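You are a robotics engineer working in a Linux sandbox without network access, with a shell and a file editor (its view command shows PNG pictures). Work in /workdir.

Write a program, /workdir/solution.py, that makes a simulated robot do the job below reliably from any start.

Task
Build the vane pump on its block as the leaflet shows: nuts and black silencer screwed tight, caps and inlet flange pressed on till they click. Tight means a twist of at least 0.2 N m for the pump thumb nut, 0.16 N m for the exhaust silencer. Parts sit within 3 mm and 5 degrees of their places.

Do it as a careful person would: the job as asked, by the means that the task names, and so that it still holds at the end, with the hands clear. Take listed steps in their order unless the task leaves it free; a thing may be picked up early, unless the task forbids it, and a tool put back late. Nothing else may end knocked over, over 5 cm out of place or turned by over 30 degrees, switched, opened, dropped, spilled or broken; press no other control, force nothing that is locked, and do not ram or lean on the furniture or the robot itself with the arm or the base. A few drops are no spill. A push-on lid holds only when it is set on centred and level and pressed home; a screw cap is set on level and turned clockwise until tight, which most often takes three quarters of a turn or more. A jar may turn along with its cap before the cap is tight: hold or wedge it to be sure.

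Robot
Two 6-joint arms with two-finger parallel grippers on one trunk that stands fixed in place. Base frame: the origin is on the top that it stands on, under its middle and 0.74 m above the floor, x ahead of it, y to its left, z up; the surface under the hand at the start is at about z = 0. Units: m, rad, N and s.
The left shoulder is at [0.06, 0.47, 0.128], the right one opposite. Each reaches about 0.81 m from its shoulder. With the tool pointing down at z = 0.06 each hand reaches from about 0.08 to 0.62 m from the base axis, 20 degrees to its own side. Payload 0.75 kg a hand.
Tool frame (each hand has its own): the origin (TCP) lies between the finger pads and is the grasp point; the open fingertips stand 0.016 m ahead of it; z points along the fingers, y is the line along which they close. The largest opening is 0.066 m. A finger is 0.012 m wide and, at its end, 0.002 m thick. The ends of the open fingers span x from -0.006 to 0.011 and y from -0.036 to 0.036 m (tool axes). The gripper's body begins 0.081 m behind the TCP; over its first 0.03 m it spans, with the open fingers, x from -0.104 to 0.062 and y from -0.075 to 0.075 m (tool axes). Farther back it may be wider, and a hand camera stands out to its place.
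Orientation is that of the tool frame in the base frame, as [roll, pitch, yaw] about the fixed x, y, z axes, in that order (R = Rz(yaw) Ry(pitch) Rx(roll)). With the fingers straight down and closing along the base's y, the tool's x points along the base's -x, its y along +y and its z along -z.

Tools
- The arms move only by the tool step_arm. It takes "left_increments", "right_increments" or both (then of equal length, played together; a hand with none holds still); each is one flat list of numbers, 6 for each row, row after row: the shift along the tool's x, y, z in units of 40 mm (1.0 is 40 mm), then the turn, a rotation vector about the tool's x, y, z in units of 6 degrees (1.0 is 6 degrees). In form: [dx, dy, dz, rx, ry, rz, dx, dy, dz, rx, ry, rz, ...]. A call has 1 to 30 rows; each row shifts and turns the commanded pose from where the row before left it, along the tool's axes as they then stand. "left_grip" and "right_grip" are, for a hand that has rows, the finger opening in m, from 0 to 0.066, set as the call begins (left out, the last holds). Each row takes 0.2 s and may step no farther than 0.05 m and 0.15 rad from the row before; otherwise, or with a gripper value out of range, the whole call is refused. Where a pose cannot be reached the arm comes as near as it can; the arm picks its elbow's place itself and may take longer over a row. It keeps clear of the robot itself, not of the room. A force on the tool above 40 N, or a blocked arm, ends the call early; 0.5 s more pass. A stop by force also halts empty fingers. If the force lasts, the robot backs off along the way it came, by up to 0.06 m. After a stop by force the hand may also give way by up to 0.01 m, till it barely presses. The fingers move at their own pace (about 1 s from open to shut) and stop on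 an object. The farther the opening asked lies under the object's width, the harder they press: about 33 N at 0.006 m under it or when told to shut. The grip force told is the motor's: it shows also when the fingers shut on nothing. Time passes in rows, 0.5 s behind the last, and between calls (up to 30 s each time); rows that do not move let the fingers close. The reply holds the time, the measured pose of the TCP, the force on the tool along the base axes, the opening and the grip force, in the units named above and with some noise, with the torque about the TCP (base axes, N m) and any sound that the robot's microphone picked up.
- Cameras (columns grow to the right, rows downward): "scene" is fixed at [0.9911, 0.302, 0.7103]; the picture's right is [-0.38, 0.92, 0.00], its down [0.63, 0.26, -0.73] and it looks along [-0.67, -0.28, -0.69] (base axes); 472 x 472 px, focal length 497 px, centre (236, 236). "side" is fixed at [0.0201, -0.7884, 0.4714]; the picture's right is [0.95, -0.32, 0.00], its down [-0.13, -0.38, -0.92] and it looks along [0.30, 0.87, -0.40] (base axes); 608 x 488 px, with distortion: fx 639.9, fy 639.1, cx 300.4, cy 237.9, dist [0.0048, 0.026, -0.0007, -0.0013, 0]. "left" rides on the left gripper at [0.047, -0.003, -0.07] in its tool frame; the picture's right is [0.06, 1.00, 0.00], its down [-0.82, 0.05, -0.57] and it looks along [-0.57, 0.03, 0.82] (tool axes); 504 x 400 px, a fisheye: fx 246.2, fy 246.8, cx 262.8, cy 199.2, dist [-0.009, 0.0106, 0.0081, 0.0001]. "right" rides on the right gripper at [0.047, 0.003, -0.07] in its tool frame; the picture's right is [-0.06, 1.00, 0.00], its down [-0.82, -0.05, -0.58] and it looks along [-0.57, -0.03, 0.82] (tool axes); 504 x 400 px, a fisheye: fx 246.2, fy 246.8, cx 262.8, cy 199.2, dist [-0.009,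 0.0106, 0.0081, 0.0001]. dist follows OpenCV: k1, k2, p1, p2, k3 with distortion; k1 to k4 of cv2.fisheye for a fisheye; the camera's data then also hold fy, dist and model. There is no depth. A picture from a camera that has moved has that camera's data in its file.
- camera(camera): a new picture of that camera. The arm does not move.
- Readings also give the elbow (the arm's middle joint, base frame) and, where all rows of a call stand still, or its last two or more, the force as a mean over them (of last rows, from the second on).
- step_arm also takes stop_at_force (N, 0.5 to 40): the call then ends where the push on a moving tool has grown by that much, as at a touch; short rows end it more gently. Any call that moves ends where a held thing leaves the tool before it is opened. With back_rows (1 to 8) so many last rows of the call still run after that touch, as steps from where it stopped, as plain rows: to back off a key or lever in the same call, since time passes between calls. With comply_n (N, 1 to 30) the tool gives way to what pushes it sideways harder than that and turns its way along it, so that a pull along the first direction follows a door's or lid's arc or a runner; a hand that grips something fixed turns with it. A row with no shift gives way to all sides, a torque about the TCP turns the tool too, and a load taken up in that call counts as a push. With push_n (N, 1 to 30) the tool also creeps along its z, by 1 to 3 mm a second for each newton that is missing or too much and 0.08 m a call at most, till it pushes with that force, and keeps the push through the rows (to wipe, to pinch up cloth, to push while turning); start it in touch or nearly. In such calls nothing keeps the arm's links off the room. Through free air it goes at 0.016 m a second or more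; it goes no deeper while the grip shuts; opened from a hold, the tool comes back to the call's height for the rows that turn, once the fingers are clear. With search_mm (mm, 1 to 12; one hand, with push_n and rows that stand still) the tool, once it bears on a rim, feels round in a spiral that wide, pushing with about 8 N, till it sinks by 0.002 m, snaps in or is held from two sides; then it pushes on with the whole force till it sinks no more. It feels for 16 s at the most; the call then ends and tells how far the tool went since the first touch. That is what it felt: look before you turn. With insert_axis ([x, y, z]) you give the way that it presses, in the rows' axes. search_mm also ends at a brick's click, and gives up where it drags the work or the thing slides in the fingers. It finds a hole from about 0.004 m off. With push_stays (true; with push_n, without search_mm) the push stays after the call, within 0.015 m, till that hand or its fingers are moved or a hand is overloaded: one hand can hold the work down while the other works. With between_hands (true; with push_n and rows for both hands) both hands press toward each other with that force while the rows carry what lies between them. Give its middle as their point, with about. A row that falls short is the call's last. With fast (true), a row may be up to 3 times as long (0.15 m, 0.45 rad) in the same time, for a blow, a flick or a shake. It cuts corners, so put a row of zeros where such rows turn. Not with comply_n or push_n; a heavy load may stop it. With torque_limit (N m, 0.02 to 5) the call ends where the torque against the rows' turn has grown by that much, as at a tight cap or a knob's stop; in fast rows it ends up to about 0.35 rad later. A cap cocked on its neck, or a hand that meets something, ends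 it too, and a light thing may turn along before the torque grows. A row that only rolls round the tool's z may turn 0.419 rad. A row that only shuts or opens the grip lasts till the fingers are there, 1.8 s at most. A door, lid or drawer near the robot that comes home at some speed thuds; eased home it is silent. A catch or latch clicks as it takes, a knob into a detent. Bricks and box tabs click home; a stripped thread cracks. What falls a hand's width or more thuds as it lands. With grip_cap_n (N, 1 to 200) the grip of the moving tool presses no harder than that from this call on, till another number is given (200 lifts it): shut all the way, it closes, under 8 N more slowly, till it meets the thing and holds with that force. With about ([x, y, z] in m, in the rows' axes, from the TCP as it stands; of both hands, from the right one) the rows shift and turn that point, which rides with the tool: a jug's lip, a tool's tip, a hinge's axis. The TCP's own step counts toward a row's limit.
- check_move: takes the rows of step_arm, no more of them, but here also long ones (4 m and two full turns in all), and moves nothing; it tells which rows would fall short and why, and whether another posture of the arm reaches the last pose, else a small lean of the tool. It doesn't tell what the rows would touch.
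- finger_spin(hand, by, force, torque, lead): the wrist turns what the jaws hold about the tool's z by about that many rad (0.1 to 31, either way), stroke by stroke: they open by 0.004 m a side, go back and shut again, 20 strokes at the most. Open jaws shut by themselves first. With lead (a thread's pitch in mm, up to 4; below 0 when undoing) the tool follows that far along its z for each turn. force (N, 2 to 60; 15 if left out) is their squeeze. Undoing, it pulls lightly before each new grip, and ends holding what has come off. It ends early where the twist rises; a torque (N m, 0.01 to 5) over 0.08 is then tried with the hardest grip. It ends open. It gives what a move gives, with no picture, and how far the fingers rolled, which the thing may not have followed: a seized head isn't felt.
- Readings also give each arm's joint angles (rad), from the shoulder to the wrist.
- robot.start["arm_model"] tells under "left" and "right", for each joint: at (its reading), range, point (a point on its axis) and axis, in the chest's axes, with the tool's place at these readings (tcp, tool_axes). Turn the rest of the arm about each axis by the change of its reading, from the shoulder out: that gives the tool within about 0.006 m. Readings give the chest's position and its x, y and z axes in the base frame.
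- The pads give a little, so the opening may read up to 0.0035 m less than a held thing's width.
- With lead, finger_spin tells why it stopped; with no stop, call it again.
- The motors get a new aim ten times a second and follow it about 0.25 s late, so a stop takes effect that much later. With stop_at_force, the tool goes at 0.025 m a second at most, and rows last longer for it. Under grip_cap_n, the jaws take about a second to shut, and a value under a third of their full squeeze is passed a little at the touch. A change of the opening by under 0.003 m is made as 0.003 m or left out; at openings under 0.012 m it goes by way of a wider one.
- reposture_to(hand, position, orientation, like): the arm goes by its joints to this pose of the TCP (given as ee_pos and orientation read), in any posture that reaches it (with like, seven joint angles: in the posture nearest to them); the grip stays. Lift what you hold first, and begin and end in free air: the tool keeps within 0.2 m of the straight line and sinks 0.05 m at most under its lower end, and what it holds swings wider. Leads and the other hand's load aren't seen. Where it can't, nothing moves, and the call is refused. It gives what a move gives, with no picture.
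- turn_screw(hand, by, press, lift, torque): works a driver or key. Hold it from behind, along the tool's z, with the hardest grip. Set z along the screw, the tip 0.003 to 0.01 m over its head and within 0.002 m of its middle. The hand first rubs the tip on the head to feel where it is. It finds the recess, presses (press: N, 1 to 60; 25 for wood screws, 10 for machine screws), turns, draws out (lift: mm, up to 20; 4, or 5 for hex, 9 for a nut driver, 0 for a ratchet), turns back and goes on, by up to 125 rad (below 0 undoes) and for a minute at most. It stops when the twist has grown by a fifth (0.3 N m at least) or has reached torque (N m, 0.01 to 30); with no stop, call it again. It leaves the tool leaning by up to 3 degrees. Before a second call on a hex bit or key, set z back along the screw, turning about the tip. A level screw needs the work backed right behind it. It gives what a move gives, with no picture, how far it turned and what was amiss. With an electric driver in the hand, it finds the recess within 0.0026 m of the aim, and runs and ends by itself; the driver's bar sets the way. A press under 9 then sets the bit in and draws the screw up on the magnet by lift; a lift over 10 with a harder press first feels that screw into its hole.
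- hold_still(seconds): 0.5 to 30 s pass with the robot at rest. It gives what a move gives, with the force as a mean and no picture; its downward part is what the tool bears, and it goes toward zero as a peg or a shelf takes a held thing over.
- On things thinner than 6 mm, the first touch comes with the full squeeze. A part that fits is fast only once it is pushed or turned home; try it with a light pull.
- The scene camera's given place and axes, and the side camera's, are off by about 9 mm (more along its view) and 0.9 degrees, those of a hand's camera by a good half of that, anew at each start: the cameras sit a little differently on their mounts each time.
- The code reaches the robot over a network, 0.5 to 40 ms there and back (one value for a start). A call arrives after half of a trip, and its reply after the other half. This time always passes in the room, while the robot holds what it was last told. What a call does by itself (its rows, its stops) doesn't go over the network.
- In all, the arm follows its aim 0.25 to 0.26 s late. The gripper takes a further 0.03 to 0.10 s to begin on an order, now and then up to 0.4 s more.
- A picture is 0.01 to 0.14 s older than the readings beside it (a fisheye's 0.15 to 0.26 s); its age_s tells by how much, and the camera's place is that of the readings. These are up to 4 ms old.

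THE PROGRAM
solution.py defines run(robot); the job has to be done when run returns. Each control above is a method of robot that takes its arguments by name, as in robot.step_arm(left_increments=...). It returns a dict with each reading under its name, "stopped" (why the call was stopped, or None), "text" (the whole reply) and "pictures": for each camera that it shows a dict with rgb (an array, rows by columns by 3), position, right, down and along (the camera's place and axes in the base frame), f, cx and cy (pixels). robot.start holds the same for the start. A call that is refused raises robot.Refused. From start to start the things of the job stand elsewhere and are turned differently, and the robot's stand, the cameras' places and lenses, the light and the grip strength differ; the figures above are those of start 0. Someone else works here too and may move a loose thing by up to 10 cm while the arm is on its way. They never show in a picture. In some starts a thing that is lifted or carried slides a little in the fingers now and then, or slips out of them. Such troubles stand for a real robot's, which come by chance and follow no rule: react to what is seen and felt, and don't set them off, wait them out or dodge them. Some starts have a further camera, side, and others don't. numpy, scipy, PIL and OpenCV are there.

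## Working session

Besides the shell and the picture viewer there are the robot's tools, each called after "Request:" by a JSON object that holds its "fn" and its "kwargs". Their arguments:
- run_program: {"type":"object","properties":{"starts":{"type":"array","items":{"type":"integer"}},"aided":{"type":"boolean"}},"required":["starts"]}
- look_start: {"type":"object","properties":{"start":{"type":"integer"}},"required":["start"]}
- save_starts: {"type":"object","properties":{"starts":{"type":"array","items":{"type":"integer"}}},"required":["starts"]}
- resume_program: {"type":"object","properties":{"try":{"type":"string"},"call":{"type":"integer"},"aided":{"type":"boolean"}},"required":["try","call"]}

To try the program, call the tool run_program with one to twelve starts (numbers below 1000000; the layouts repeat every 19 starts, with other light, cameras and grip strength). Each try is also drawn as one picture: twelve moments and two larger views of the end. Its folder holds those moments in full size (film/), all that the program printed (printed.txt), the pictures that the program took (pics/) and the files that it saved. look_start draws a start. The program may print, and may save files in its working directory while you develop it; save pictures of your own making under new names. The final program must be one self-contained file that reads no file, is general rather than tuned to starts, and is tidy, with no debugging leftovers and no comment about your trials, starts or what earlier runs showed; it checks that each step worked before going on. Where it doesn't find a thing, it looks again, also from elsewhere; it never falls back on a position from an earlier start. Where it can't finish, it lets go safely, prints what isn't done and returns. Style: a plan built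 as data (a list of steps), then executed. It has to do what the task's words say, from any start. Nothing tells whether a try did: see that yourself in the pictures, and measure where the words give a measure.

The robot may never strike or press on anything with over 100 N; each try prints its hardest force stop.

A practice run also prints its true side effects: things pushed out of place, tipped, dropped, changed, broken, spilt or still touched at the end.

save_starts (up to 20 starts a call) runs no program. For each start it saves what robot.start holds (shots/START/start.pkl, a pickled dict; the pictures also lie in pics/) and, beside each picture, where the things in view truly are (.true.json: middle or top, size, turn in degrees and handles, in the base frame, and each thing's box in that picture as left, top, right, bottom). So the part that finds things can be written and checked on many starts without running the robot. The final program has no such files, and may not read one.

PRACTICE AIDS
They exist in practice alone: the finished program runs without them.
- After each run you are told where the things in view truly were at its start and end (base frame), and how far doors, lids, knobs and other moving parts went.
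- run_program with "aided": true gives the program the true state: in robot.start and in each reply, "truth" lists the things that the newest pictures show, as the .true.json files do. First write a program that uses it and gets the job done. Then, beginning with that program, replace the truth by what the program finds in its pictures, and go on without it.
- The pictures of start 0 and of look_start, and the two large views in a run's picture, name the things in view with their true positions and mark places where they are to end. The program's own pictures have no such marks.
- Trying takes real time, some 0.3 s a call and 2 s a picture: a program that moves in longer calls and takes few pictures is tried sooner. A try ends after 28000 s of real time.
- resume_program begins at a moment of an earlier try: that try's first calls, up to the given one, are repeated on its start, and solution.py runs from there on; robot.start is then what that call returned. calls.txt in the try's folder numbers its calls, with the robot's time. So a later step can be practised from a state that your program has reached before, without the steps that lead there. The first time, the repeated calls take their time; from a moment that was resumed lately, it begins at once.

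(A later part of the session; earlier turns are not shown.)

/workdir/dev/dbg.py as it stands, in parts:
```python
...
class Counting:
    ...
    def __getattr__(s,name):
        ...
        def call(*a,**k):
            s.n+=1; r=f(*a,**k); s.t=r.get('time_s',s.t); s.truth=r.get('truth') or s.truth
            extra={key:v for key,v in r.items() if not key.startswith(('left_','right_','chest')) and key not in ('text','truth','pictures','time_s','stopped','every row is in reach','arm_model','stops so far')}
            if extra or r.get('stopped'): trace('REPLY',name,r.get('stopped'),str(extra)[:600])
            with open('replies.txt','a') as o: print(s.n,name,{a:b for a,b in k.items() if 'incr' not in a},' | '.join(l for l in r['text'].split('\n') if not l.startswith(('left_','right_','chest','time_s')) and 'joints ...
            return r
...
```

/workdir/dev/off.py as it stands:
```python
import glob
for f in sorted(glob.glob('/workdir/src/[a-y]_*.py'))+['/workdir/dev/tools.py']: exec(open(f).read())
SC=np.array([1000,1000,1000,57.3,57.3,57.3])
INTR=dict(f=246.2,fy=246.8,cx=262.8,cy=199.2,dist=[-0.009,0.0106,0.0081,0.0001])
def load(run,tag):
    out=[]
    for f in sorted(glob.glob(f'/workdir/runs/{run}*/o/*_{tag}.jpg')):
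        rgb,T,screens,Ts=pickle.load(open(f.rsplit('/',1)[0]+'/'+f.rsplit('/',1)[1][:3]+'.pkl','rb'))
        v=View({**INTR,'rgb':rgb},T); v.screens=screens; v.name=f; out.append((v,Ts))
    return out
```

```bash
cd /workdir; cat /tmp/r3.txt; grep -v -E 'settle|CHECKPOINT|REPLY|held|refit' runs/035_start209/trace.txt | cut -c1-260 | head -120
```

```text
5 32 18 [90 r0 90 q3=1.21] [90 l0 90 q3=1.23] [82 l0 90 q3=0.95]
6 45 19 [90 l0 90 q3=0.87] [90 l0 90 q3=1.35] [82 l0 90 q3=1.20]
7 59 19 enpla:r30/30(0.5,1.5) [90 l8 90 q3=0.78] [90 l0 90 q3=1.10] [82 l0 75 q3=0.99]
8 41 21 enpla:r30/30(0.7,1.5) [90 l8 90 q3=0.77] [90 l0 90 q3=1.09] [82 l0 75 q3=0.98]
9 34 19 [90 r0 90 q3=1.14] [90 r8 90 q3=0.83] [82 r0 75 q3=1.55]
10 33 17 dipla:l22/23(0.3,1.7) [90 r0 90 q3=1.51] [90 r0 90 q3=1.13] exsil:ASIDE inlet flanger45/45(0.9,0.8)>r0/0(0.0,0.0) [82 r0 75 q3=1.85]
11 29 18 [90 r0 90 q3=1.08] [90 r8 90 q3=0.76] [82 r0 75 q3=1.52]
12 38 17 [90 l0 90 q3=1.30] [90 l0 90 q3=1.66] [82 l0 90 q3=1.54]
13 43 18 [90 r0 90 q3=1.05] [30 l0 90 q3=1.06] [82 r0 75 q3=1.45]
14 61 18 brvan:l15/15(0.8,1.3) [90 r0 90 q3=1.36] [90 l0 90 q3=1.34] exsil:r37/52(0.9,1.1)>r0/0(0.0,0.0) [82 l0 90 q3=1.03]
15 20 17 [90 r0 90 q3=1.11] [90 r8 90 q3=0.79] [82 r0 75 q3=1.53]
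16 22 17 [90 l4 90 q3=0.90] [90 l0 90 q3=1.28] [82 l0 75 q3=1.15]
17 108 21 enpla:r30/30(0.6,1.5) [82 l8 90 q3=0.77] [90 l0 90 q3=1.09] [82 l0 75 q3=0.98]
18 35 19 [90 l0 90 q3=1.01] [90 l0 90 q3=1.46] [82 l0 90 q3=1.28]
0 49 21 enpla:r30/30(0.6,1.5) [22 l8 90 q3=0.76] [90 l0 90 q3=1.09] [82 l0 75 q3=0.98]
1 31 19 [90 l0 90 q3=0.85] [90 l0 90 q3=1.33] [82 l0 75 q3=1.19]
2 68 20 [22 l8 90 q3=0.78] [90 l0 90 q3=1.10] [82 l0 75 q3=0.99]
3 44 19 [90 l0 90 q3=0.98] [90 l0 90 q3=1.44] [82 l0 90 q3=1.27]
4 50 18 enpla:r30/30(0.6,1.5) [90 l0 90 q3=1.17] [90 l0 90 q3=1.54] [82 l0 75 q3=1.46]
[47] calibrated 15 [365.61  50.52   0.     0.     0.    -0.15] [([ 0.48,  0.06, -0.43, -0.68, -1.15, -3.6 ]), ([-1.12, -0.07,  0.37,  2.39, -1.04,  4.07])]
[71] calibrated 24 [365.56  49.84   0.     0.     0.    -0.24] [([ 0.32, -0.16, -0.33, -0.57, -1.38, -3.87]), ([-1.18, -0.21,  0.46,  2.4 , -1.07,  4.  ])]
[71] found [('tall stator', (0.81)), ('short stator', (0.79)), ('dividing plate', (0.78)), ('end plate', (0.81)), ('tall rotor', (0.8)), ('short rotor', (0.8)), ('exhaust silencer', (0.68)), ('inlet flange', (0.74)), ('pump thumb nut', (0.81)), ('pump thumb nu
[71] ===== stack the brown vane 184.6
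[82] DROP from [258.98  97.97 158.18]
[85] TRUTH [(None, None), (None, None)]
[85] TROUBLE the brown vane isn't between the fingers
[91] seek brown vane 2 0.89 [244.55  95.97  15.64] [4, 5]
[100] confirm brown vane 3 0.75 30 [244.25  97.04  17.87] [-1.   -0.    0.01] [6, 7, 8]
[101] route brown vane ['left 37/52 (1.4,1.2) [0.22 0.16]', 'left 4/4 (0.0,0.2) [0.39 0.05]']
[124] route brown vane ['left 4/4 (0.0,0.2) [0.39 0.05]']
[147] TRUTH [(None, None), (None, None)]
[147] ===== stack the brown vane 395.8
[157] DROP from [246.85  66.93 124.01]
[160] TRUTH [(None, None), (None, None)]
[160] TROUBLE the brown vane isn't between the fingers
[167] seek brown vane 2 0.91 [170.32  32.59   2.18] [20, 21]
[176] confirm brown vane 3 0.9 33 [170.54  32.7    2.25] [-0.  1. -0.] [22, 23, 24]
[177] route tall stator ['left 0/0 (0.0,0.0) [0.12 0.12]']
[197] route brown vane ['right 0/0 (0.6,0.9) [ 0.19 -0.19]', 'right 37/52 (1.4,1.2) [ 0.2  -0.06]', 'left 8/8 (0.0,0.2) [0.39 0.05]']
[221] route brown vane ['right 37/52 (1.4,1.2) [ 0.2  -0.06]', 'left 8/8 (0.0,0.2) [0.39 0.05]']
[243] route brown vane ['left 7/8 (0.0,0.2) [0.39 0.05]']
[269] TRUTH [(None, None), (None, None)]
[269] ===== stack the black vane 680.0
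[282] DROP from [247.54  29.03 137.58]
[285] TRUTH [(None, None), (None, None)]
[285] TROUBLE the black vane isn't between the fingers
[291] seek black vane 2 0.52 [235.2   -0.53  18.37] [44, 45]
[300] confirm black vane 3 0.47 24 [237.29  -3.86  21.71] [-0.03  0.98  0.19] [46, 47, 48]
[300] seek black vane 2 0.54 [225.94 -90.38  15.4 ] [49, 50]
[309] confirm black vane 3 0.38 11 [225.87 -98.1   16.3 ] [-0.99 -0.05 -0.1 ] [51, 52, 53]
[315] seek black vane 4 0.65 [245.21  30.26  18.67] [54, 55]
[325] confirm black vane 3 0.74 27 [245.25  29.04  20.09] [0.02 0.04 1.  ] [56, 57, 58]
[326] route black vane ['left 3/4 (0.1,0.1) [0.39 0.05]']
[349] TRUTH [(None, None), (None, None)]
[349] ===== stack the black vane 893.1
[359] DROP from [243.08  -4.96 139.63]
[362] TRUTH [(None, None), (None, None)]
[362] TROUBLE the black vane isn't between the fingers
[369] seek black vane 2 0.47 [ 225.24 -103.88   27.42] [66, 67]
[378] confirm black vane 3 0.8 22 [ 225.83 -105.93   12.35] [-0.05 -0.03  1.  ] [68, 69, 70]
[378] seek black vane 2 0.45 [ 421.89 -151.91   15.29] [71, 72]
[387] confirm black vane 3 0.6 10 [ 431.39 -151.6     7.  ] [-0.05  1.   -0.04] [73, 74, 75]
[393] seek black vane 4 0.75 [240.62   8.07  15.56] [76, 77]
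[403] confirm black vane 3 0.88 26 [241.8   10.96  11.83] [ 0.03  0.99 -0.13] [78, 79, 80]
[404] TROUBLE no hand can get at the black vane
[405] TROUBLE no hand can get at the black vane
[406] TROUBLE no hand can get at the black vane
[407] TROUBLE no hand can get at the black vane
[407] ===== screw the pump thumb nut 1069.4
[420] DROP from [ 322.97 -157.75  171.03]
[423] TRUTH [(None, None), (None, None)]
[423] TROUBLE the pump thumb nut isn't between the fingers
[429] seek pump thumb nut 2 0.79 [ 323.96 -157.53    9.4 ] [84, 85]
[438] confirm pump thumb nut 3 0.8 59 [ 323.46 -157.62   10.28] [-0. -0.  1.] [86, 87, 88]
[439] route pump thumb nut ['right 8/8 (0.1,0.8) [0.39 0.01]']
[461] TRUTH [(None, None), (None, None)]
[461] ===== screw the pump thumb nut 1188.8
[472] DROP from [ 393.9  -209.31  144.24]
[475] TRUTH [(None, None), (None, None)]
[475] TROUBLE the pump thumb nut isn't between the fingers
[482] seek pump thumb nut 2 0.7 [ 483.49 -305.6     9.47] [96, 97]
[490] confirm pump thumb nut 3 0.68 67 [ 481.39 -305.56   10.95] [-0. -0. -1.] [98, 99, 100]
[490] seek pump thumb nut 2 0.7 [ 483.49 -305.6     9.47] [101, 102]
[499] confirm pump thumb nut 3 0.68 68 [ 481.24 -305.74   10.9 ] [-0. -0. -1.] [103, 104, 105]
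[500] route pump thumb nut ['right 52/37 (1.3,0.6) [ 0.19 -0.15]', 'right 15/19 (0.1,0.2) [ 0.39 -0.17]', 'left 49/8 (1.0,0.3) [0.39 0.09]']
[524] route pump thumb nut ['right 15/19 (0.1,0.2) [ 0.39 -0.17]', 'left 49/8 (1.0,0.3) [0.39 0.09]']
[544] route pump thumb nut ['left 52/4 (1.2,0.1) [0.39 0.09]']
[560] seek pump thumb nut 2 0.71 [ 378.39 -160.48   11.44] [116, 117]
[569] confirm pump thumb nut 3 0.73 57 [ 378.97 -159.79   12.6 ] [-0.83  0.    0.56] [118, 119, 120]
[569] MOVED
[569] route pump thumb nut ['left 48/8 (1.0,0.3) [0.39 0.09]']
[585] seek pump thumb nut 2 0.71 [ 378.84 -159.03   11.02] [123, 124]
[594] confirm pump thumb nut 3 0.73 57 [ 379.34 -159.27   12.6 ] [-0.83  0.    0.56] [125, 126, 127]
[594] MOVED
[594] route pump thumb nut ['left 52/4 (1.2,0.1) [0.39 0.09]']
[610] seek pump thumb nut 2 0.73 [ 378.91 -160.41   11.39] [130, 131]
[619] confirm pump thumb nut 3 0.74 58 [ 379.04 -159.61   12.59] [-0.83  0.    0.56] [132, 133, 134]
[619] MOVED
[619] route pump thumb nut ['left 52/4 (1.2,0.1) [0.39 0.09]']
[635] seek pump thumb nut 2 0.71 [ 379.17 -159.21   10.77] [137, 138]
[644] confirm pump thumb nut 3 0.75 59 [ 379.   -159.73   12.83] [-0.83 -0.    0.56] [139, 140, 141]
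[644] MOVED
[644] route pump thumb nut ['left 49/8 (1.0,0.3) [0.39 0.09]']
[671] TRUTH [(None, None), (None, None)]
[671] ===== screw the exhaust silencer 1772.2
[686] DROP from [510.31 -63.75 172.4 ]
[689] TRUTH [(None, None)]
[689] TROUBLE the exhaust silencer isn't between the fingers
[694] seek exhaust silencer 2 0.75 [ 553.74 -139.77   17.  ] [149, 150]
[703] confirm exhaust silencer 3 0.74 76 [ 553.97 -139.34   17.18] [-1. -0.  0.] [151, 152, 153]
[704] route short stator ['right 0/0 (0.1,0.0) [ 0.46 -0.18]']
[723] route exhaust silencer ['right 15/15 (1.0,0.1) [ 0.12 -0.24]', 'left 45/45 (0.8,0.8) [0.34 0.2 ]', 'left 0/0 (0.0,0.0) [ 0.32 -0.  ]']
[746] route exhaust silencer ['left 45/45 (0.8,0.8) [0.34 0.2 ]', 'left 0/0 (0.0,0.0) [ 0.32 -0.  ]']
[771] route exhaust silencer ['left 0/0 (0.0,0.0) [ 0.32 -0.  ]']
[793] TRUTH [(None, None)]
[793] ===== press the shaft cap 2048.7
[804] DROP from [ 422.05 -258.68  170.67]
[807] TRUTH [(None, None)]
[807] TROUBLE the shaft cap isn't between the fingers
[813] seek shaft cap 2 0.82 [ 358.18 -285.2     8.42] [173, 174]
[822] confirm shaft cap 3 0.76 45 [ 358.5  -285.42    9.19] [0. 0. 1.] [175, 176, 177]
[823] route shaft cap ['right 0/0 (0.1,0.1) [ 0.12 -0.06]', 'left 4/4 (0.1,0.2) [0.39 0.06]']
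[846] route shaft cap ['left 4/4 (0.1,0.2) [0.39 0.06]']
[871] TRUTH [(None, None)]
[871] ===== press the ballast cap 2224.1
[883] DROP from [650.21 256.5  171.99]
[886] TRUTH [(None, None)]
[886] TROUBLE the ballast cap isn't between the fingers
[893] seek ballast cap 2 0.81 [705.41 322.19   8.42] [189, 190]
[899] confirm ballast cap 2 0.73 29 [704.41 322.77   9.44] [ 0. -0.  1.] [191, 192]
[900] route ballast cap ['left 23/23 (0.6,0.3) [0.34 0.2 ]', 'left 0/0 (0.0,0.2) [0.32 0.05]']
[920] route ballast cap ['left 0/0 (0.0,0.2) [0.32 0.05]']
[943] TRUTH [(None, None)]
[943] ===== press the inlet flange 2376.3
[954] TROUBLE the inlet flange isn't between the fingers
[962] seek inlet flange 2 0.73 [271.65 212.39  14.92] [203, 204]
[971] confirm inlet flange 3 0.74 65 [271.4  212.42  16.4 ] [-0.  0.  1.] [205, 206, 207]
[983] DROP from [281.82 189.77 155.7 ]
[986] TRUTH [(None, None)]
```

```bash
cd /workdir; grep -v -E 'settle|CHECKPOINT|REPLY|held|refit|TRUTH' runs/035_start209/trace.txt | cut -c1-230 | tail -n +104; echo; echo; grep -v -E 'settle|CHECKPOINT|held|refit|TRUTH' runs/035_start214/trace.txt | cut -c1-230 | head -90
```

```text
[992] seek inlet flange 2 0.47 [238.07  91.71  21.46] [211, 212]
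[1001] confirm inlet flange 3 0.34 27 [239.85  91.04  17.05] [-0.99  0.09  0.11] [213, 214, 215]
[1001] seek inlet flange 2 0.0 0.0 [216, 217]
[1007] seek inlet flange 4 0.0 0.0 [218, 219]
[1013] seek inlet flange 6 0.0 0.0 [220, 221]
[1015] seek inlet flange 7 0.0 0.0 [222]
[1083] seek inlet flange 36 0.68 [269.   183.42  13.97] [223, 224]
[1092] confirm inlet flange 3 0.62 60 [269.12 183.71  14.06] [-0.99 -0.    0.17] [225, 226, 227]
[1093] route inlet flange ['left 35/45 (0.6,0.8) [0.12 0.28]', 'left 0/0 (0.0,0.0) [0.32 0.1 ]']
[1114] route inlet flange ['left 0/0 (0.0,0.0) [0.32 0.1 ]']
[1137] ===== stack the dividing plate 2919.7
[1150] DROP from [448.14 220.54 143.11]
[1153] TROUBLE the dividing plate isn't between the fingers
[1161] seek dividing plate 2 0.82 [447.8  220.02   4.93] [239, 240]
[1170] confirm dividing plate 3 0.82 212 [448.06 220.3    5.37] [ 0. -0.  1.] [241, 242, 243]
[1171] route dividing plate ['left 0/0 (0.3,0.0) [0.39 0.05]']
[1194] ===== stack the short stator 3045.8
[1207] DROP from [ 462.53 -182.03  106.58]
[1210] TROUBLE the short stator isn't between the fingers
[1217] seek short stator 2 0.75 [ 464.24 -180.49   10.13] [251, 252]
[1226] confirm short stator 3 0.78 239 [ 463.56 -180.45   11.23] [-0.01 -0.    1.  ] [253, 254, 255]
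[1227] route short stator ['right 22/23 (0.2,0.4) [0.39 0.05]']
[1251] ===== stack the tall rotor 3166.1
[1262] DROP from [236.12 292.91 168.09]
[1265] TROUBLE the tall rotor isn't between the fingers
[1271] seek tall rotor 2 0.72 [236.46 292.72  15.12] [263, 264]
[1280] confirm tall rotor 3 0.71 126 [236.48 293.08  16.45] [ 0. -0.  1.] [265, 266, 267]
[1281] route tall rotor ['left 4/4 (0.0,0.2) [0.39 0.06]']
[1303] ===== stack the short rotor 3283.2
[1313] TROUBLE the short rotor isn't between the fingers
[1320] seek short rotor 2 0.75 [ 247.65 -107.45   10.78] [274, 275]
[1329] confirm short rotor 3 0.77 131 [ 246.95 -108.1    10.99] [-0.  0.  1.] [276, 277, 278]
[1343] DROP from [ 251.5  -109.05  143.77]
[1346] TROUBLE the short rotor isn't between the fingers
[1353] seek short rotor 2 0.72 [ 271.4  -138.7    10.77] [282, 283]
[1361] confirm short rotor 3 0.77 132 [ 270.89 -138.73   11.21] [ 0. -0.  1.] [284, 285, 286]
[1362] route short rotor ['right 23/23 (0.3,0.3) [0.39 0.06]']


[3] REPLY step_arm None {"right joints allow a turn about the tool's z of": [2.967, -3.142]}
[4] REPLY step_arm None {"left joints allow a turn about the tool's z of": [3.142, -2.793]}
[5] REPLY camera None {'taken': ''}
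[6] REPLY step_arm None {"left joints allow a turn about the tool's z of": [3.491, -2.443]}
[7] REPLY camera None {'taken': ''}
[8] REPLY step_arm None {"left joints allow a turn about the tool's z of": [4.189, -1.92]}
[9] REPLY camera None {'taken': ''}
[10] REPLY step_arm None {"left joints allow a turn about the tool's z of": [3.84, -2.094]}
[11] REPLY camera None {'taken': ''}
[12] REPLY step_arm None {"left joints allow a turn about the tool's z of": [3.142, -2.793]}
[13] REPLY camera None {'taken': ''}
[14] REPLY step_arm None {"left joints allow a turn about the tool's z of": [2.269, -3.665]}
[15] REPLY camera None {'taken': ''}
[16] REPLY step_arm None {"left joints allow a turn about the tool's z of": [2.443, -3.665]}
[17] REPLY camera None {'taken': ''}
[18] REPLY step_arm None {"left joints allow a turn about the tool's z of": [0.873, -5.061]}
[19] REPLY step_arm None {"left joints allow a turn about the tool's z of": [0.873, -5.061]}
[20] REPLY camera None {'taken': ''}
[21] REPLY step_arm None {"left joints allow a turn about the tool's z of": [0.0, -5.934]}
[22] REPLY camera None {'taken': ''}
[23] REPLY step_arm None {"left joints allow a turn about the tool's z of": [1.571, -4.363]}
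[24] REPLY step_arm None {"left joints allow a turn about the tool's z of": [1.571, -4.363]}
[25] REPLY camera None {'taken': ''}
[26] REPLY step_arm None {"right joints allow a turn about the tool's z of": [2.793, -3.142]}
[27] REPLY camera None {'taken': ''}
[28] REPLY step_arm None {"right joints allow a turn about the tool's z of": [2.443, -3.491]}
[29] REPLY camera None {'taken': ''}
[30] REPLY step_arm None {"right joints allow a turn about the tool's z of": [1.92, -4.189]}
[31] REPLY camera None {'taken': ''}
[32] REPLY step_arm None {"right joints allow a turn about the tool's z of": [2.094, -3.84]}
[33] REPLY camera None {'taken': ''}
[34] REPLY step_arm None {"right joints allow a turn about the tool's z of": [2.793, -3.142]}
[35] REPLY camera None {'taken': ''}
[36] REPLY step_arm None {"right joints allow a turn about the tool's z of": [3.665, -2.269]}
[37] REPLY camera None {'taken': ''}
[38] REPLY step_arm None {"right joints allow a turn about the tool's z of": [3.665, -2.443]}
[39] REPLY camera None {'taken': ''}
[40] REPLY step_arm None {"right joints allow a turn about the tool's z of": [5.061, -0.873]}
[41] REPLY step_arm None {"right joints allow a turn about the tool's z of": [5.061, -0.873]}
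[42] REPLY camera None {'taken': ''}
[43] REPLY step_arm None {"right joints allow a turn about the tool's z of": [5.934, 0.0]}
[44] REPLY camera None {'taken': ''}
[45] REPLY step_arm None {"right joints allow a turn about the tool's z of": [4.363, -1.571]}
[46] REPLY step_arm None {"right joints allow a turn about the tool's z of": [4.363, -1.571]}
[47] REPLY camera None {'taken': ''}
[47] calibrated 16 [259.48   1.82   0.     0.     0.    -0.02] [([-0.15, -0.5 ,  0.15,  0.88, -0.2 ,  0.43]), ([-1.02, -0.34, -0.  ,  3.61,  0.14, -1.51])]
[48] REPLY step_arm None {"right joints allow a turn about the tool's z of": [2.618, -3.316]}
[49] REPLY step_arm None {"right joints allow a turn about the tool's z of": [1.745, -4.189]}
[50] REPLY camera None {'taken': ''}
[51] REPLY step_arm None {"right joints allow a turn about the tool's z of": [2.443, -3.491]}
[52] REPLY camera None {'taken': ''}
[53] REPLY step_arm None {"right joints allow a turn about the tool's z of": [3.491, -2.443]}
[54] REPLY camera None {'taken': ''}
[55] REPLY step_arm None {"right joints allow a turn about the tool's z of": [4.363, -1.745]}
[56] REPLY camera None {'taken': ''}
[57] REPLY step_arm None {"right joints allow a turn about the tool's z of": [2.793, -3.142]}
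[58] REPLY step_arm None {"right joints allow a turn about the tool's z of": [2.793, -3.142]}
[59] REPLY step_arm None {"left joints allow a turn about the tool's z of": [3.316, -2.618]}
[60] REPLY step_arm None {"left joints allow a turn about the tool's z of": [4.189, -1.745]}
[61] REPLY camera None {'taken': ''}
[62] REPLY step_arm None {"left joints allow a turn about the tool's z of": [3.491, -2.443]}
[63] REPLY camera None {'taken': ''}
[64] REPLY step_arm None {"left joints allow a turn about the tool's z of": [2.269, -3.665]}
[65] REPLY camera None {'taken': ''}
[66] REPLY step_arm None {"left joints allow a turn about the tool's z of": [1.571, -4.363]}
[67] REPLY camera None {'taken': ''}
[67] calibrated 24 [260.6    1.03   0.     0.     0.    -0.07] [([-0.13, -0.51,  0.07,  0.85, -0.37,  0.41]), ([-1.09, -0.39, -0.06,  3.53,  0.16, -1.53])]
[67] found [('tall stator', (0.8)), ('short stator', (0.68)), ('dividing plate', (0.83)), ('end plate', (0.84)), ('tall rotor', (0.75)), ('short rotor', (0.76)), ('exhaust silencer', (0.77)), ('inlet flange', (0.87)), ('pump thumb
[67] ===== stack the brown vane 172.3
[68] REPLY step_arm None {"left joints allow a turn about the tool's z of": [3.316, -2.793]}
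[69] REPLY step_arm None {"left joints allow a turn about the tool's z of": [4.363, -1.745]}
[70] REPLY camera None {'taken': ''}
[71] REPLY step_arm None {"left joints allow a turn about the tool's z of": [4.363, -1.745]}
[72] REPLY camera None {'taken': ''}
[73] REPLY step_arm None {"left joints allow a turn about the tool's z of": [4.189, -1.745]}
[74] REPLY step_arm None {"left joints allow a turn about the tool's z of": [4.189, -1.745]}
[75] REPLY step_arm None {"left joints allow a turn about the tool's z of": [4.189, -1.745]}
[76] REPLY step_arm None {"left joints allow a turn about the tool's z of": [4.363, -1.745]}
[77] REPLY camera None {'taken': ''}
[78] REPLY step_arm None {"left joints allow a turn about the tool's z of": [4.363, -1.745]}
[78] DROP from [142.58  55.   127.11]
[79] REPLY step_arm None {"left joints allow a turn about the tool's z of": [4.363, -1.745], 'heard': 'thud'}
[80] REPLY step_arm None {"left joints allow a turn about the tool's z of": [4.363, -1.745]}
[81] REPLY camera None {'taken': ''}
[81] TROUBLE the brown vane isn't between the fingers
[82] REPLY step_arm None {"left joints allow a turn about the tool's z of": [4.363, -1.745]}
[83] REPLY step_arm None {"left joints allow a turn about the tool's z of": [4.363, -1.745]}
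[84] REPLY step_arm None {"left joints allow a turn about the tool's z of": [3.491, -2.443]}
[85] REPLY camera None {'taken': ''}
[86] REPLY step_arm None {"left joints allow a turn about the tool's z of": [2.094, -4.014]}
```

```bash
cd /workdir; cat dev/tr.sh; sed -i "s/and key not in ('text','truth'/and 'joints allow' not in key and key not in ('taken','text','truth'/" dev/dbg.py; grep -v -E "settle|CHECKPOINT|held|refit|TRUTH|REPLY \S+ None" runs/035_start214/trace.txt | cut -c1-200 | tail -n +4 | head -150
```

```text
#!/bin/bash
# tr.sh RUN [tail N] [width]
grep -v -e "REPLY camera" -e 'REPLY step_arm None {"[a-z]* joints allow[^{]*]}$' /workdir/runs/$1*/trace.txt | sed -E 's/"[a-z]+ joints allow a turn about the tool.s z of": \[[^]]*\],? ?//; s/  +/ /g' | cut -c1-${3:-200} | tail -${2:-40}
[67] ===== stack the brown vane 172.3
[78] DROP from [142.58  55.   127.11]
[81] TROUBLE the brown vane isn't between the fingers
[88] seek brown vane 2 0.85 [168.88  55.63   2.24] [4, 5]
[97] confirm brown vane 3 0.79 40 [169.01  55.32   2.69] [-0.  1.  0.] [6, 7, 8]
[98] TROUBLE no hand can get at the brown vane
[98] TROUBLE no hand can get at the brown vane
[98] TROUBLE no hand can get at the brown vane
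[98] TROUBLE no hand can get at the brown vane
[98] ===== stack the brown vane 272.8
[108] DROP from [159.45  14.23 154.23]
[111] TROUBLE the brown vane isn't between the fingers
[117] seek brown vane 2 0.84 [167.03  27.47   6.74] [12, 13]
[126] confirm brown vane 3 0.8 36 [167.18  27.85   6.64] [-1.  0. -0.] [14, 15, 16]
[127] TROUBLE no hand can get at the brown vane
[127] TROUBLE no hand can get at the brown vane
[127] TROUBLE no hand can get at the brown vane
[127] TROUBLE no hand can get at the brown vane
[127] ===== stack the black vane 346.8
[137] DROP from [141.54 -19.24 139.5 ]
[140] TROUBLE the black vane isn't between the fingers
[148] seek black vane 2 0.89 [ 77.6  113.92  18.51] [20, 21]
[158] confirm black vane 3 0.35 2 [ 74.46 120.7    1.99] [-0.  1. -0.] [22, 23, 24]
[158] seek black vane 2 0.6 [139.96 -18.63  15.66] [25, 26]
[169] confirm black vane 3 0.87 26 [139.58 -21.77  12.56] [-0.02  1.    0.09] [27, 28, 29]
[170] route black vane ['right 32/52 (4.4,1.3) [ 0.18 -0.14]', 'right 4/4 (0.0,0.1) [0.29 0.  ]']
[193] route black vane ['right 4/4 (0.0,0.1) [0.29 0.  ]']
[216] ===== stack the black vane 581.6
[230] DROP from [140.14 -53.75 116.01]
[233] TROUBLE the black vane isn't between the fingers
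[243] seek black vane 2 0.83 [86.77 32.34  2.14] [41, 42]
[243] confirm black vane 0 0.0 0 [86.77 32.34  2.14] [-0.  1.  0.] []
[243] seek black vane 2 0.88 [ 78.49 108.46  21.48] [43, 44]
[254] confirm black vane 3 0.29 8 [ 78.3  112.95  21.92] [-0.03  0.07  1.  ] [45, 46, 47]
[261] seek black vane 4 0.47 [157.01  23.23   6.57] [48, 49]
[272] confirm black vane 3 0.67 10 [151.77  26.33   6.37] [-1.  0. -0.] [50, 51, 52]
[272] seek black vane 4 0.6 [375.86  28.93  15.52] [53, 54]
[281] confirm black vane 3 0.5 12 [378.13  34.96  20.77] [-0.99 -0.08  0.09] [55, 56, 57]
[290] seek black vane 6 0.66 [ 79.91 112.16  33.47] [58, 59]
[299] confirm black vane 3 0.44 17 [ 73.3  114.5   28.55] [-0.12 -0.    0.99] [60, 61, 62]
[299] seek black vane 6 0.48 [ 86.15 121.42  25.82] [63, 64]
[309] confirm black vane 3 0.24 10 [ 80.69 121.06  28.53] [ 0.15 -0.16  0.98] [65, 66, 67]
[312] seek black vane 7 0.45 [ 123.47 -226.26   17.99] [68]
[323] confirm black vane 3 0.47 6 [ 124.24 -234.98    9.65] [-0.06  0.98 -0.16] [69, 70, 71]
[323] seek black vane 7 0.49 [139.69 -48.45  15.39] [72]
[332] confirm black vane 3 0.74 11 [136.09 -53.72   6.52] [-1.  0.  0.] [73, 74, 75]
[398] seek black vane 35 0.72 [762.23 514.61   2.09] [76, 77]
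[406] REPLY step_arm stopped in row 15 (left hand): the force on the tool passed its limit at 44 N (the readings are from after the stop); the commanded pose is now the measured one {"left joints allo
[406] STOP stopped in row 15 (left hand): the force on the tool passed its limit at 44 N (the reading [-4.2  2.3 -5.2] [ 0.1   0.8   0.88 -0.46  0.95  0.76]
[409] confirm black vane 3 0.31 14 [766.37 515.68  -0.46] [-0.07 -0.46  0.89] [78, 79, 80]
[409] seek black vane 35 0.79 [755.61 607.49   2.27] [81, 82]
[413] REPLY step_arm stopped in row 30 (left hand): the force on the tool passed its limit at 40 N (the readings are from after the stop); the commanded pose is now the measured one {"left joints allo
[413] STOP stopped in row 30 (left hand): the force on the tool passed its limit at 40 N (the reading [16.7  5.6  3.6] [-0.39  0.95  0.58  0.53  1.19 -1.03]
[415] REPLY step_arm stopped in row 5 (left hand): the force on the tool passed its limit at 40 N (the readings are from after the stop); the commanded pose is now the measured one {"left joints allow
[415] STOP stopped in row 5 (left hand): the force on the tool passed its limit at 40 N (the readings [24.5 11.6  7.7] [-0.39  0.99  0.5   0.52  1.25 -0.98]
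[416] TROUBLE the left arm was stopped: stopped in row 5 (left hand): the force on the tool passed its limit at 40 N (the readings are from after the stop); the commanded pose is now the measured one
[417] route black vane ['left 38/38 (1.5,1.5) [0.31 0.17]', 'left 37/52 (1.4,1.4) [0.32 0.18]', 'left 4/4 (0.0,0.1) [0.29 0.  ]']
[426] seek black vane 2 0.62 [748.35 509.73   2.23] [84, 85]
[427] REPLY step_arm stopped in row 30 (left hand): the force on the tool passed its limit at 41 N (the readings are from after the stop); the commanded pose is now the measured one {"left joints allo
[427] STOP stopped in row 30 (left hand): the force on the tool passed its limit at 41 N (the reading [-10.4  -1.1  -3.1] [-0.06  0.62  1.19  0.05  0.68 -0.11]
[431] REPLY step_arm stopped in row 28 (left hand): the force on the tool passed its limit at 54 N (the readings are from after the stop); the commanded pose is now the measured one {"left joints allo
[431] STOP stopped in row 28 (left hand): the force on the tool passed its limit at 54 N (the reading [-10.4  -3.8  -1.1] [-0.22  0.78  0.9   0.49  1.03 -0.94]
[433] REPLY step_arm stopped in row 7 (left hand): the force on the tool passed its limit at 47 N (the readings are from after the stop); the commanded pose is now the measured one {"left joints allow
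[433] STOP stopped in row 7 (left hand): the force on the tool passed its limit at 47 N (the readings [-1.8  0.2  1.8] [-0.22  0.77  0.92  0.49  1.02 -0.94]
[434] TROUBLE the left arm was stopped: stopped in row 7 (left hand): the force on the tool passed its limit at 47 N (the readings are from after the stop); the commanded pose is now the measured one
[435] TROUBLE no hand can get at the black vane
[436] TROUBLE no hand can get at the black vane
[436] ===== screw the pump thumb nut 1278.4
[450] DROP from [ 571.49 -161.3   117.87]
[453] TROUBLE the pump thumb nut isn't between the fingers
[460] seek pump thumb nut 2 0.81 [ 572.89 -160.94    9.35] [89, 90]
[462] confirm pump thumb nut 1 0.74 20 [ 573.39 -161.21    9.31] [0. 0. 1.] [91]
[463] route pump thumb nut ['right 23/23 (0.3,0.3) [ 0.32 -0.2 ]', 'right 0/0 (0.0,0.1) [ 0.29 -0.04]']
[487] route pump thumb nut ['right 0/0 (0.0,0.1) [ 0.29 -0.04]']
[508] ===== screw the pump thumb nut 1436.0
[519] DROP from [277.34 136.15 114.77]
[522] TROUBLE the pump thumb nut isn't between the fingers
[529] seek pump thumb nut 2 0.62 [373.65 -29.52  17.32] [103, 104]
[538] confirm pump thumb nut 3 0.34 10 [378.12 -38.72  12.55] [-1. -0.  0.] [105, 106, 107]
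[538] seek pump thumb nut 2 0.62 [373.65 -29.52  17.32] [108, 109]
[548] confirm pump thumb nut 3 0.31 13 [376.37 -34.19  13.02] [-0.82  0.01  0.57] [110, 111, 112]
[557] seek pump thumb nut 4 0.46 [172.17  41.34  18.39] [113, 114]
[566] confirm pump thumb nut 3 0.52 37 [172.24  37.52   9.89] [-0.83  0.    0.56] [115, 116, 117]
[566] seek pump thumb nut 4 0.42 [176.22  22.6   16.66] [118, 119]
[575] confirm pump thumb nut 3 0.5 27 [173.04  19.36  10.24] [-0.83  0.    0.56] [120, 121, 122]
[584] seek pump thumb nut 6 0.0 0.0 [123, 124]
[590] seek pump thumb nut 8 0.0 0.0 [125, 126]
[655] seek pump thumb nut 36 0.58 [ 596.01 -520.61   10.73] [127, 128]
[665] confirm pump thumb nut 3 0.43 29 [ 596.17 -522.67   -0.79] [-0.91  0.12  0.39] [129, 130, 131]
[665] seek pump thumb nut 36 0.45 [167.3   40.93  15.43] [132, 133]
[675] confirm pump thumb nut 3 0.69 59 [169.86  37.36  12.68] [-0.2   0.04 -0.98] [134, 135, 136]
[675] TROUBLE no pump thumb nut was found
[741] seek pump thumb nut 28 0.49 [169.08  35.08  20.5 ] [137, 138]
[750] confirm pump thumb nut 3 0.47 32 [170.51  36.28  11.13] [-0.83  0.    0.56] [139, 140, 141]
[750] seek pump thumb nut 28 0.48 [167.49  37.1   15.74] [142, 143]
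[759] confirm pump thumb nut 3 0.64 56 [169.88  37.49  12.41] [-0.18  0.04 -0.98] [144, 145, 146]
[759] TROUBLE no pump thumb nut was found
[825] seek pump thumb nut 28 0.49 [170.96  36.03  19.13] [147, 148]
[834] confirm pump thumb nut 3 0.69 58 [169.63  37.38  12.26] [-0.18  0.04 -0.98] [149, 150, 151]
[834] seek pump thumb nut 28 0.57 [ 595.62 -524.97   10.63] [152, 153]
[844] confirm pump thumb nut 3 0.49 35 [ 596.1  -525.27    8.77] [-0.93 -0.07 -0.36] [154, 155, 156]
[844] TROUBLE no pump thumb nut was found
[910] seek pump thumb nut 28 0.51 [169.13  34.96  20.83] [157, 158]
[919] confirm pump thumb nut 3 0.68 57 [169.4  37.5  12.9] [-0.17  0.03 -0.99] [159, 160, 161]
[919] seek pump thumb nut 28 0.48 [167.5   36.2   15.63] [162, 163]
[928] confirm pump thumb nut 3 0.82 40 [171.36  38.27   4.86] [0.19 0.05 0.98] [164, 165, 166]
[928] TROUBLE no pump thumb nut was found
[928] ===== screw the exhaust silencer 2894.8
[943] DROP from [ 414.96 -143.36  182.99]
[946] TROUBLE the exhaust silencer isn't between the fingers
[953] seek exhaust silencer 2 0.0 0.0 [170, 171]
[960] seek exhaust silencer 4 0.0 0.0 [172, 173]
[966] seek exhaust silencer 6 0.0 0.0 [174, 175]
[971] seek exhaust silencer 8 0.0 0.0 [176, 177]
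[1037] seek exhaust silencer 36 0.8 [ 422.26 -479.72   16.64] [178, 179]
[1047] confirm exhaust silencer 3 0.77 101 [ 423.09 -479.02   17.69] [-1. -0.  0.] [180, 181, 182]
[1048] route exhaust silencer ['right 37/52 (0.6,1.1) [ 0.34 -0.2 ]', 'right 0/0 (0.0,0.0) [ 0.22 -0.05]']
[1071] route exhaust silencer ['right 0/0 (0.0,0.0) [ 0.22 -0.05]']
[1081] seek exhaust silencer 2 0.78 [ 284.36 -218.18   20.05] [188, 189]
[1090] confirm exhaust silencer 3 0.81 109 [ 284.14 -219.14   21.72] [ 0. -0.  1.] [190, 191, 192]
[1090] MOVED
[1090] route exhaust silencer ['right 0/0 (0.0,0.0) [ 0.22 -0.05]']
[1112] ===== press the shaft cap 3399.9
[1124] DROP from [ 141.24 -105.14  139.32]
[1127] TROUBLE the shaft cap isn't between the fingers
[1134] seek shaft cap 2 0.7 [ 93.39 -90.92   8.54] [200, 201]
[1144] confirm shaft cap 3 0.57 45 [ 93.59 -90.06   8.88] [ 0.  0. -1.] [202, 203, 204]
[1145] route shaft cap ['right 37/52 (0.9,1.6) [ 0.21 -0.14]', 'right 37/52 (0.7,1.7) [ 0.32 -0.2 ]', 'right 4/4 (0.1,0.2) [0.29 0.01]']
[1169] route shaft cap ['right 37/52 (0.7,1.7) [ 0.32 -0.2 ]', 'right 4/4 (0.1,0.2) [0.29 0.01]']
[1174] MOVED
[1174] route shaft cap ['right 52/37 (1.4,0.7) [ 0.32 -0.2 ]', 'right 4/4 (0.1,0.2) [0.29 0.01]']
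[1186] seek shaft cap 2 0.76 [ 221.47 -139.94   10.35] [212, 213]
[1195] confirm shaft cap 3 0.54 39 [ 221.3  -139.91   11.11] [-1. -0.  0.] [214, 215, 216]
[1195] MOVED
[1195] route shaft cap ['right 37/52 (0.6,1.7) [ 0.32 -0.2 ]', 'right 4/4 (0.1,0.2) [0.29 0.01]']
[1200] MOVED
[1200] route shaft cap ['right 52/37 (1.3,0.7) [ 0.32 -0.2 ]', 'right 4/4 (0.1,0.2) [0.29 0.01]']
[1212] seek shaft cap 2 0.76 [ 221.41 -139.84   10.48] [220, 221]
[1221] confirm shaft cap 3 0.6 32 [ 221.54 -140.21   10.69] [-1.  0. -0.] [222, 223, 224]
[1221] MOVED
[1221] route shaft cap ['right 53/37 (1.5,0.7) [ 0.32 -0.2 ]', 'right 4/4 (0.1,0.2) [0.29 0.01]']
[1232] seek shaft cap 2 0.77 [ 221.35 -139.96   10.4 ] [227, 228]
[1241] confirm shaft cap 3 0.58 42 [ 221.61 -140.47   10.83] [-1.  0. -0.] [229, 230, 231]
[1241] MOVED
[1241] route shaft cap ['right 38/52 (0.6,1.7) [ 0.32 -0.2 ]', 'right 4/4 (0.1,0.2) [0.29 0.01]']
[1246] MOVED
[1246] route shaft cap ['right 52/37 (1.3,0.7) [ 0.32 -0.2 ]', 'right 4/4 (0.1,0.2) [0.29 0.01]']
[1258] seek shaft cap 2 0.74 [ 221.27 -140.2    10.43] [235, 236]
[1267] confirm shaft cap 3 0.56 41 [ 221.02 -139.76   11.19] [-1. -0.  0.] [237, 238, 239]
[1267] MOVED
```

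```bash
cd /workdir; cat dev/crop.py; ls runs/034_start209; python3 dev/crop.py 60 2.6 5 035_start214:6,7,8,14,15,27,41,42,134,135 035_start209:78,79,80,68,73
```

```text
import pickle,glob,sys
exec(open('/workdir/dev/off.py').read())
# crop.py radius scale cols run:n ...
r,s,cols=int(sys.argv[1]),float(sys.argv[2]),int(sys.argv[3]); ims=[]
for a in sys.argv[4:]:
    run,ns=a.split(':')
    for n in map(int,ns.split(',')):
        f=glob.glob(f'/workdir/runs/{run}/o/{n:03d}.pkl')[0]; rgb,T,scr,Ts=pickle.load(open(f,'rb'))
        v=View({**INTR,'rgb':rgb},T); c=(v.project(apply(Ts[0],(0,0,0.015)))*2).astype(int).clip(0,[1008,800])
        j=glob.glob(f[:-4]+'_*.jpg')[0]; im=cv2.copyMakeBorder(cv2.imread(j),2*r,2*r,2*r,2*r,0)[c[1]:c[1]+4*r,c[0]:c[0]+4*r]
        im=cv2.resize(im,None,fx=s/2,fy=s/2,interpolation=cv2.INTER_CUBIC); cv2.putText(im,run[-2:]+' '+j.split('/')[-1][:-4],(3,14),0,0.5,(0,255,255)); ims.append(im)
while len(ims)%cols: ims.append(0*ims[0])
cv2.imwrite('/workdir/v/a.png',np.vstack([np.hstack(ims[i:i+cols]) for i in range(0,len(ims),cols)]))
calls.txt
ck
film
film.png
o
pics
printed.txt
replies.txt
solution.py
trace.txt
```

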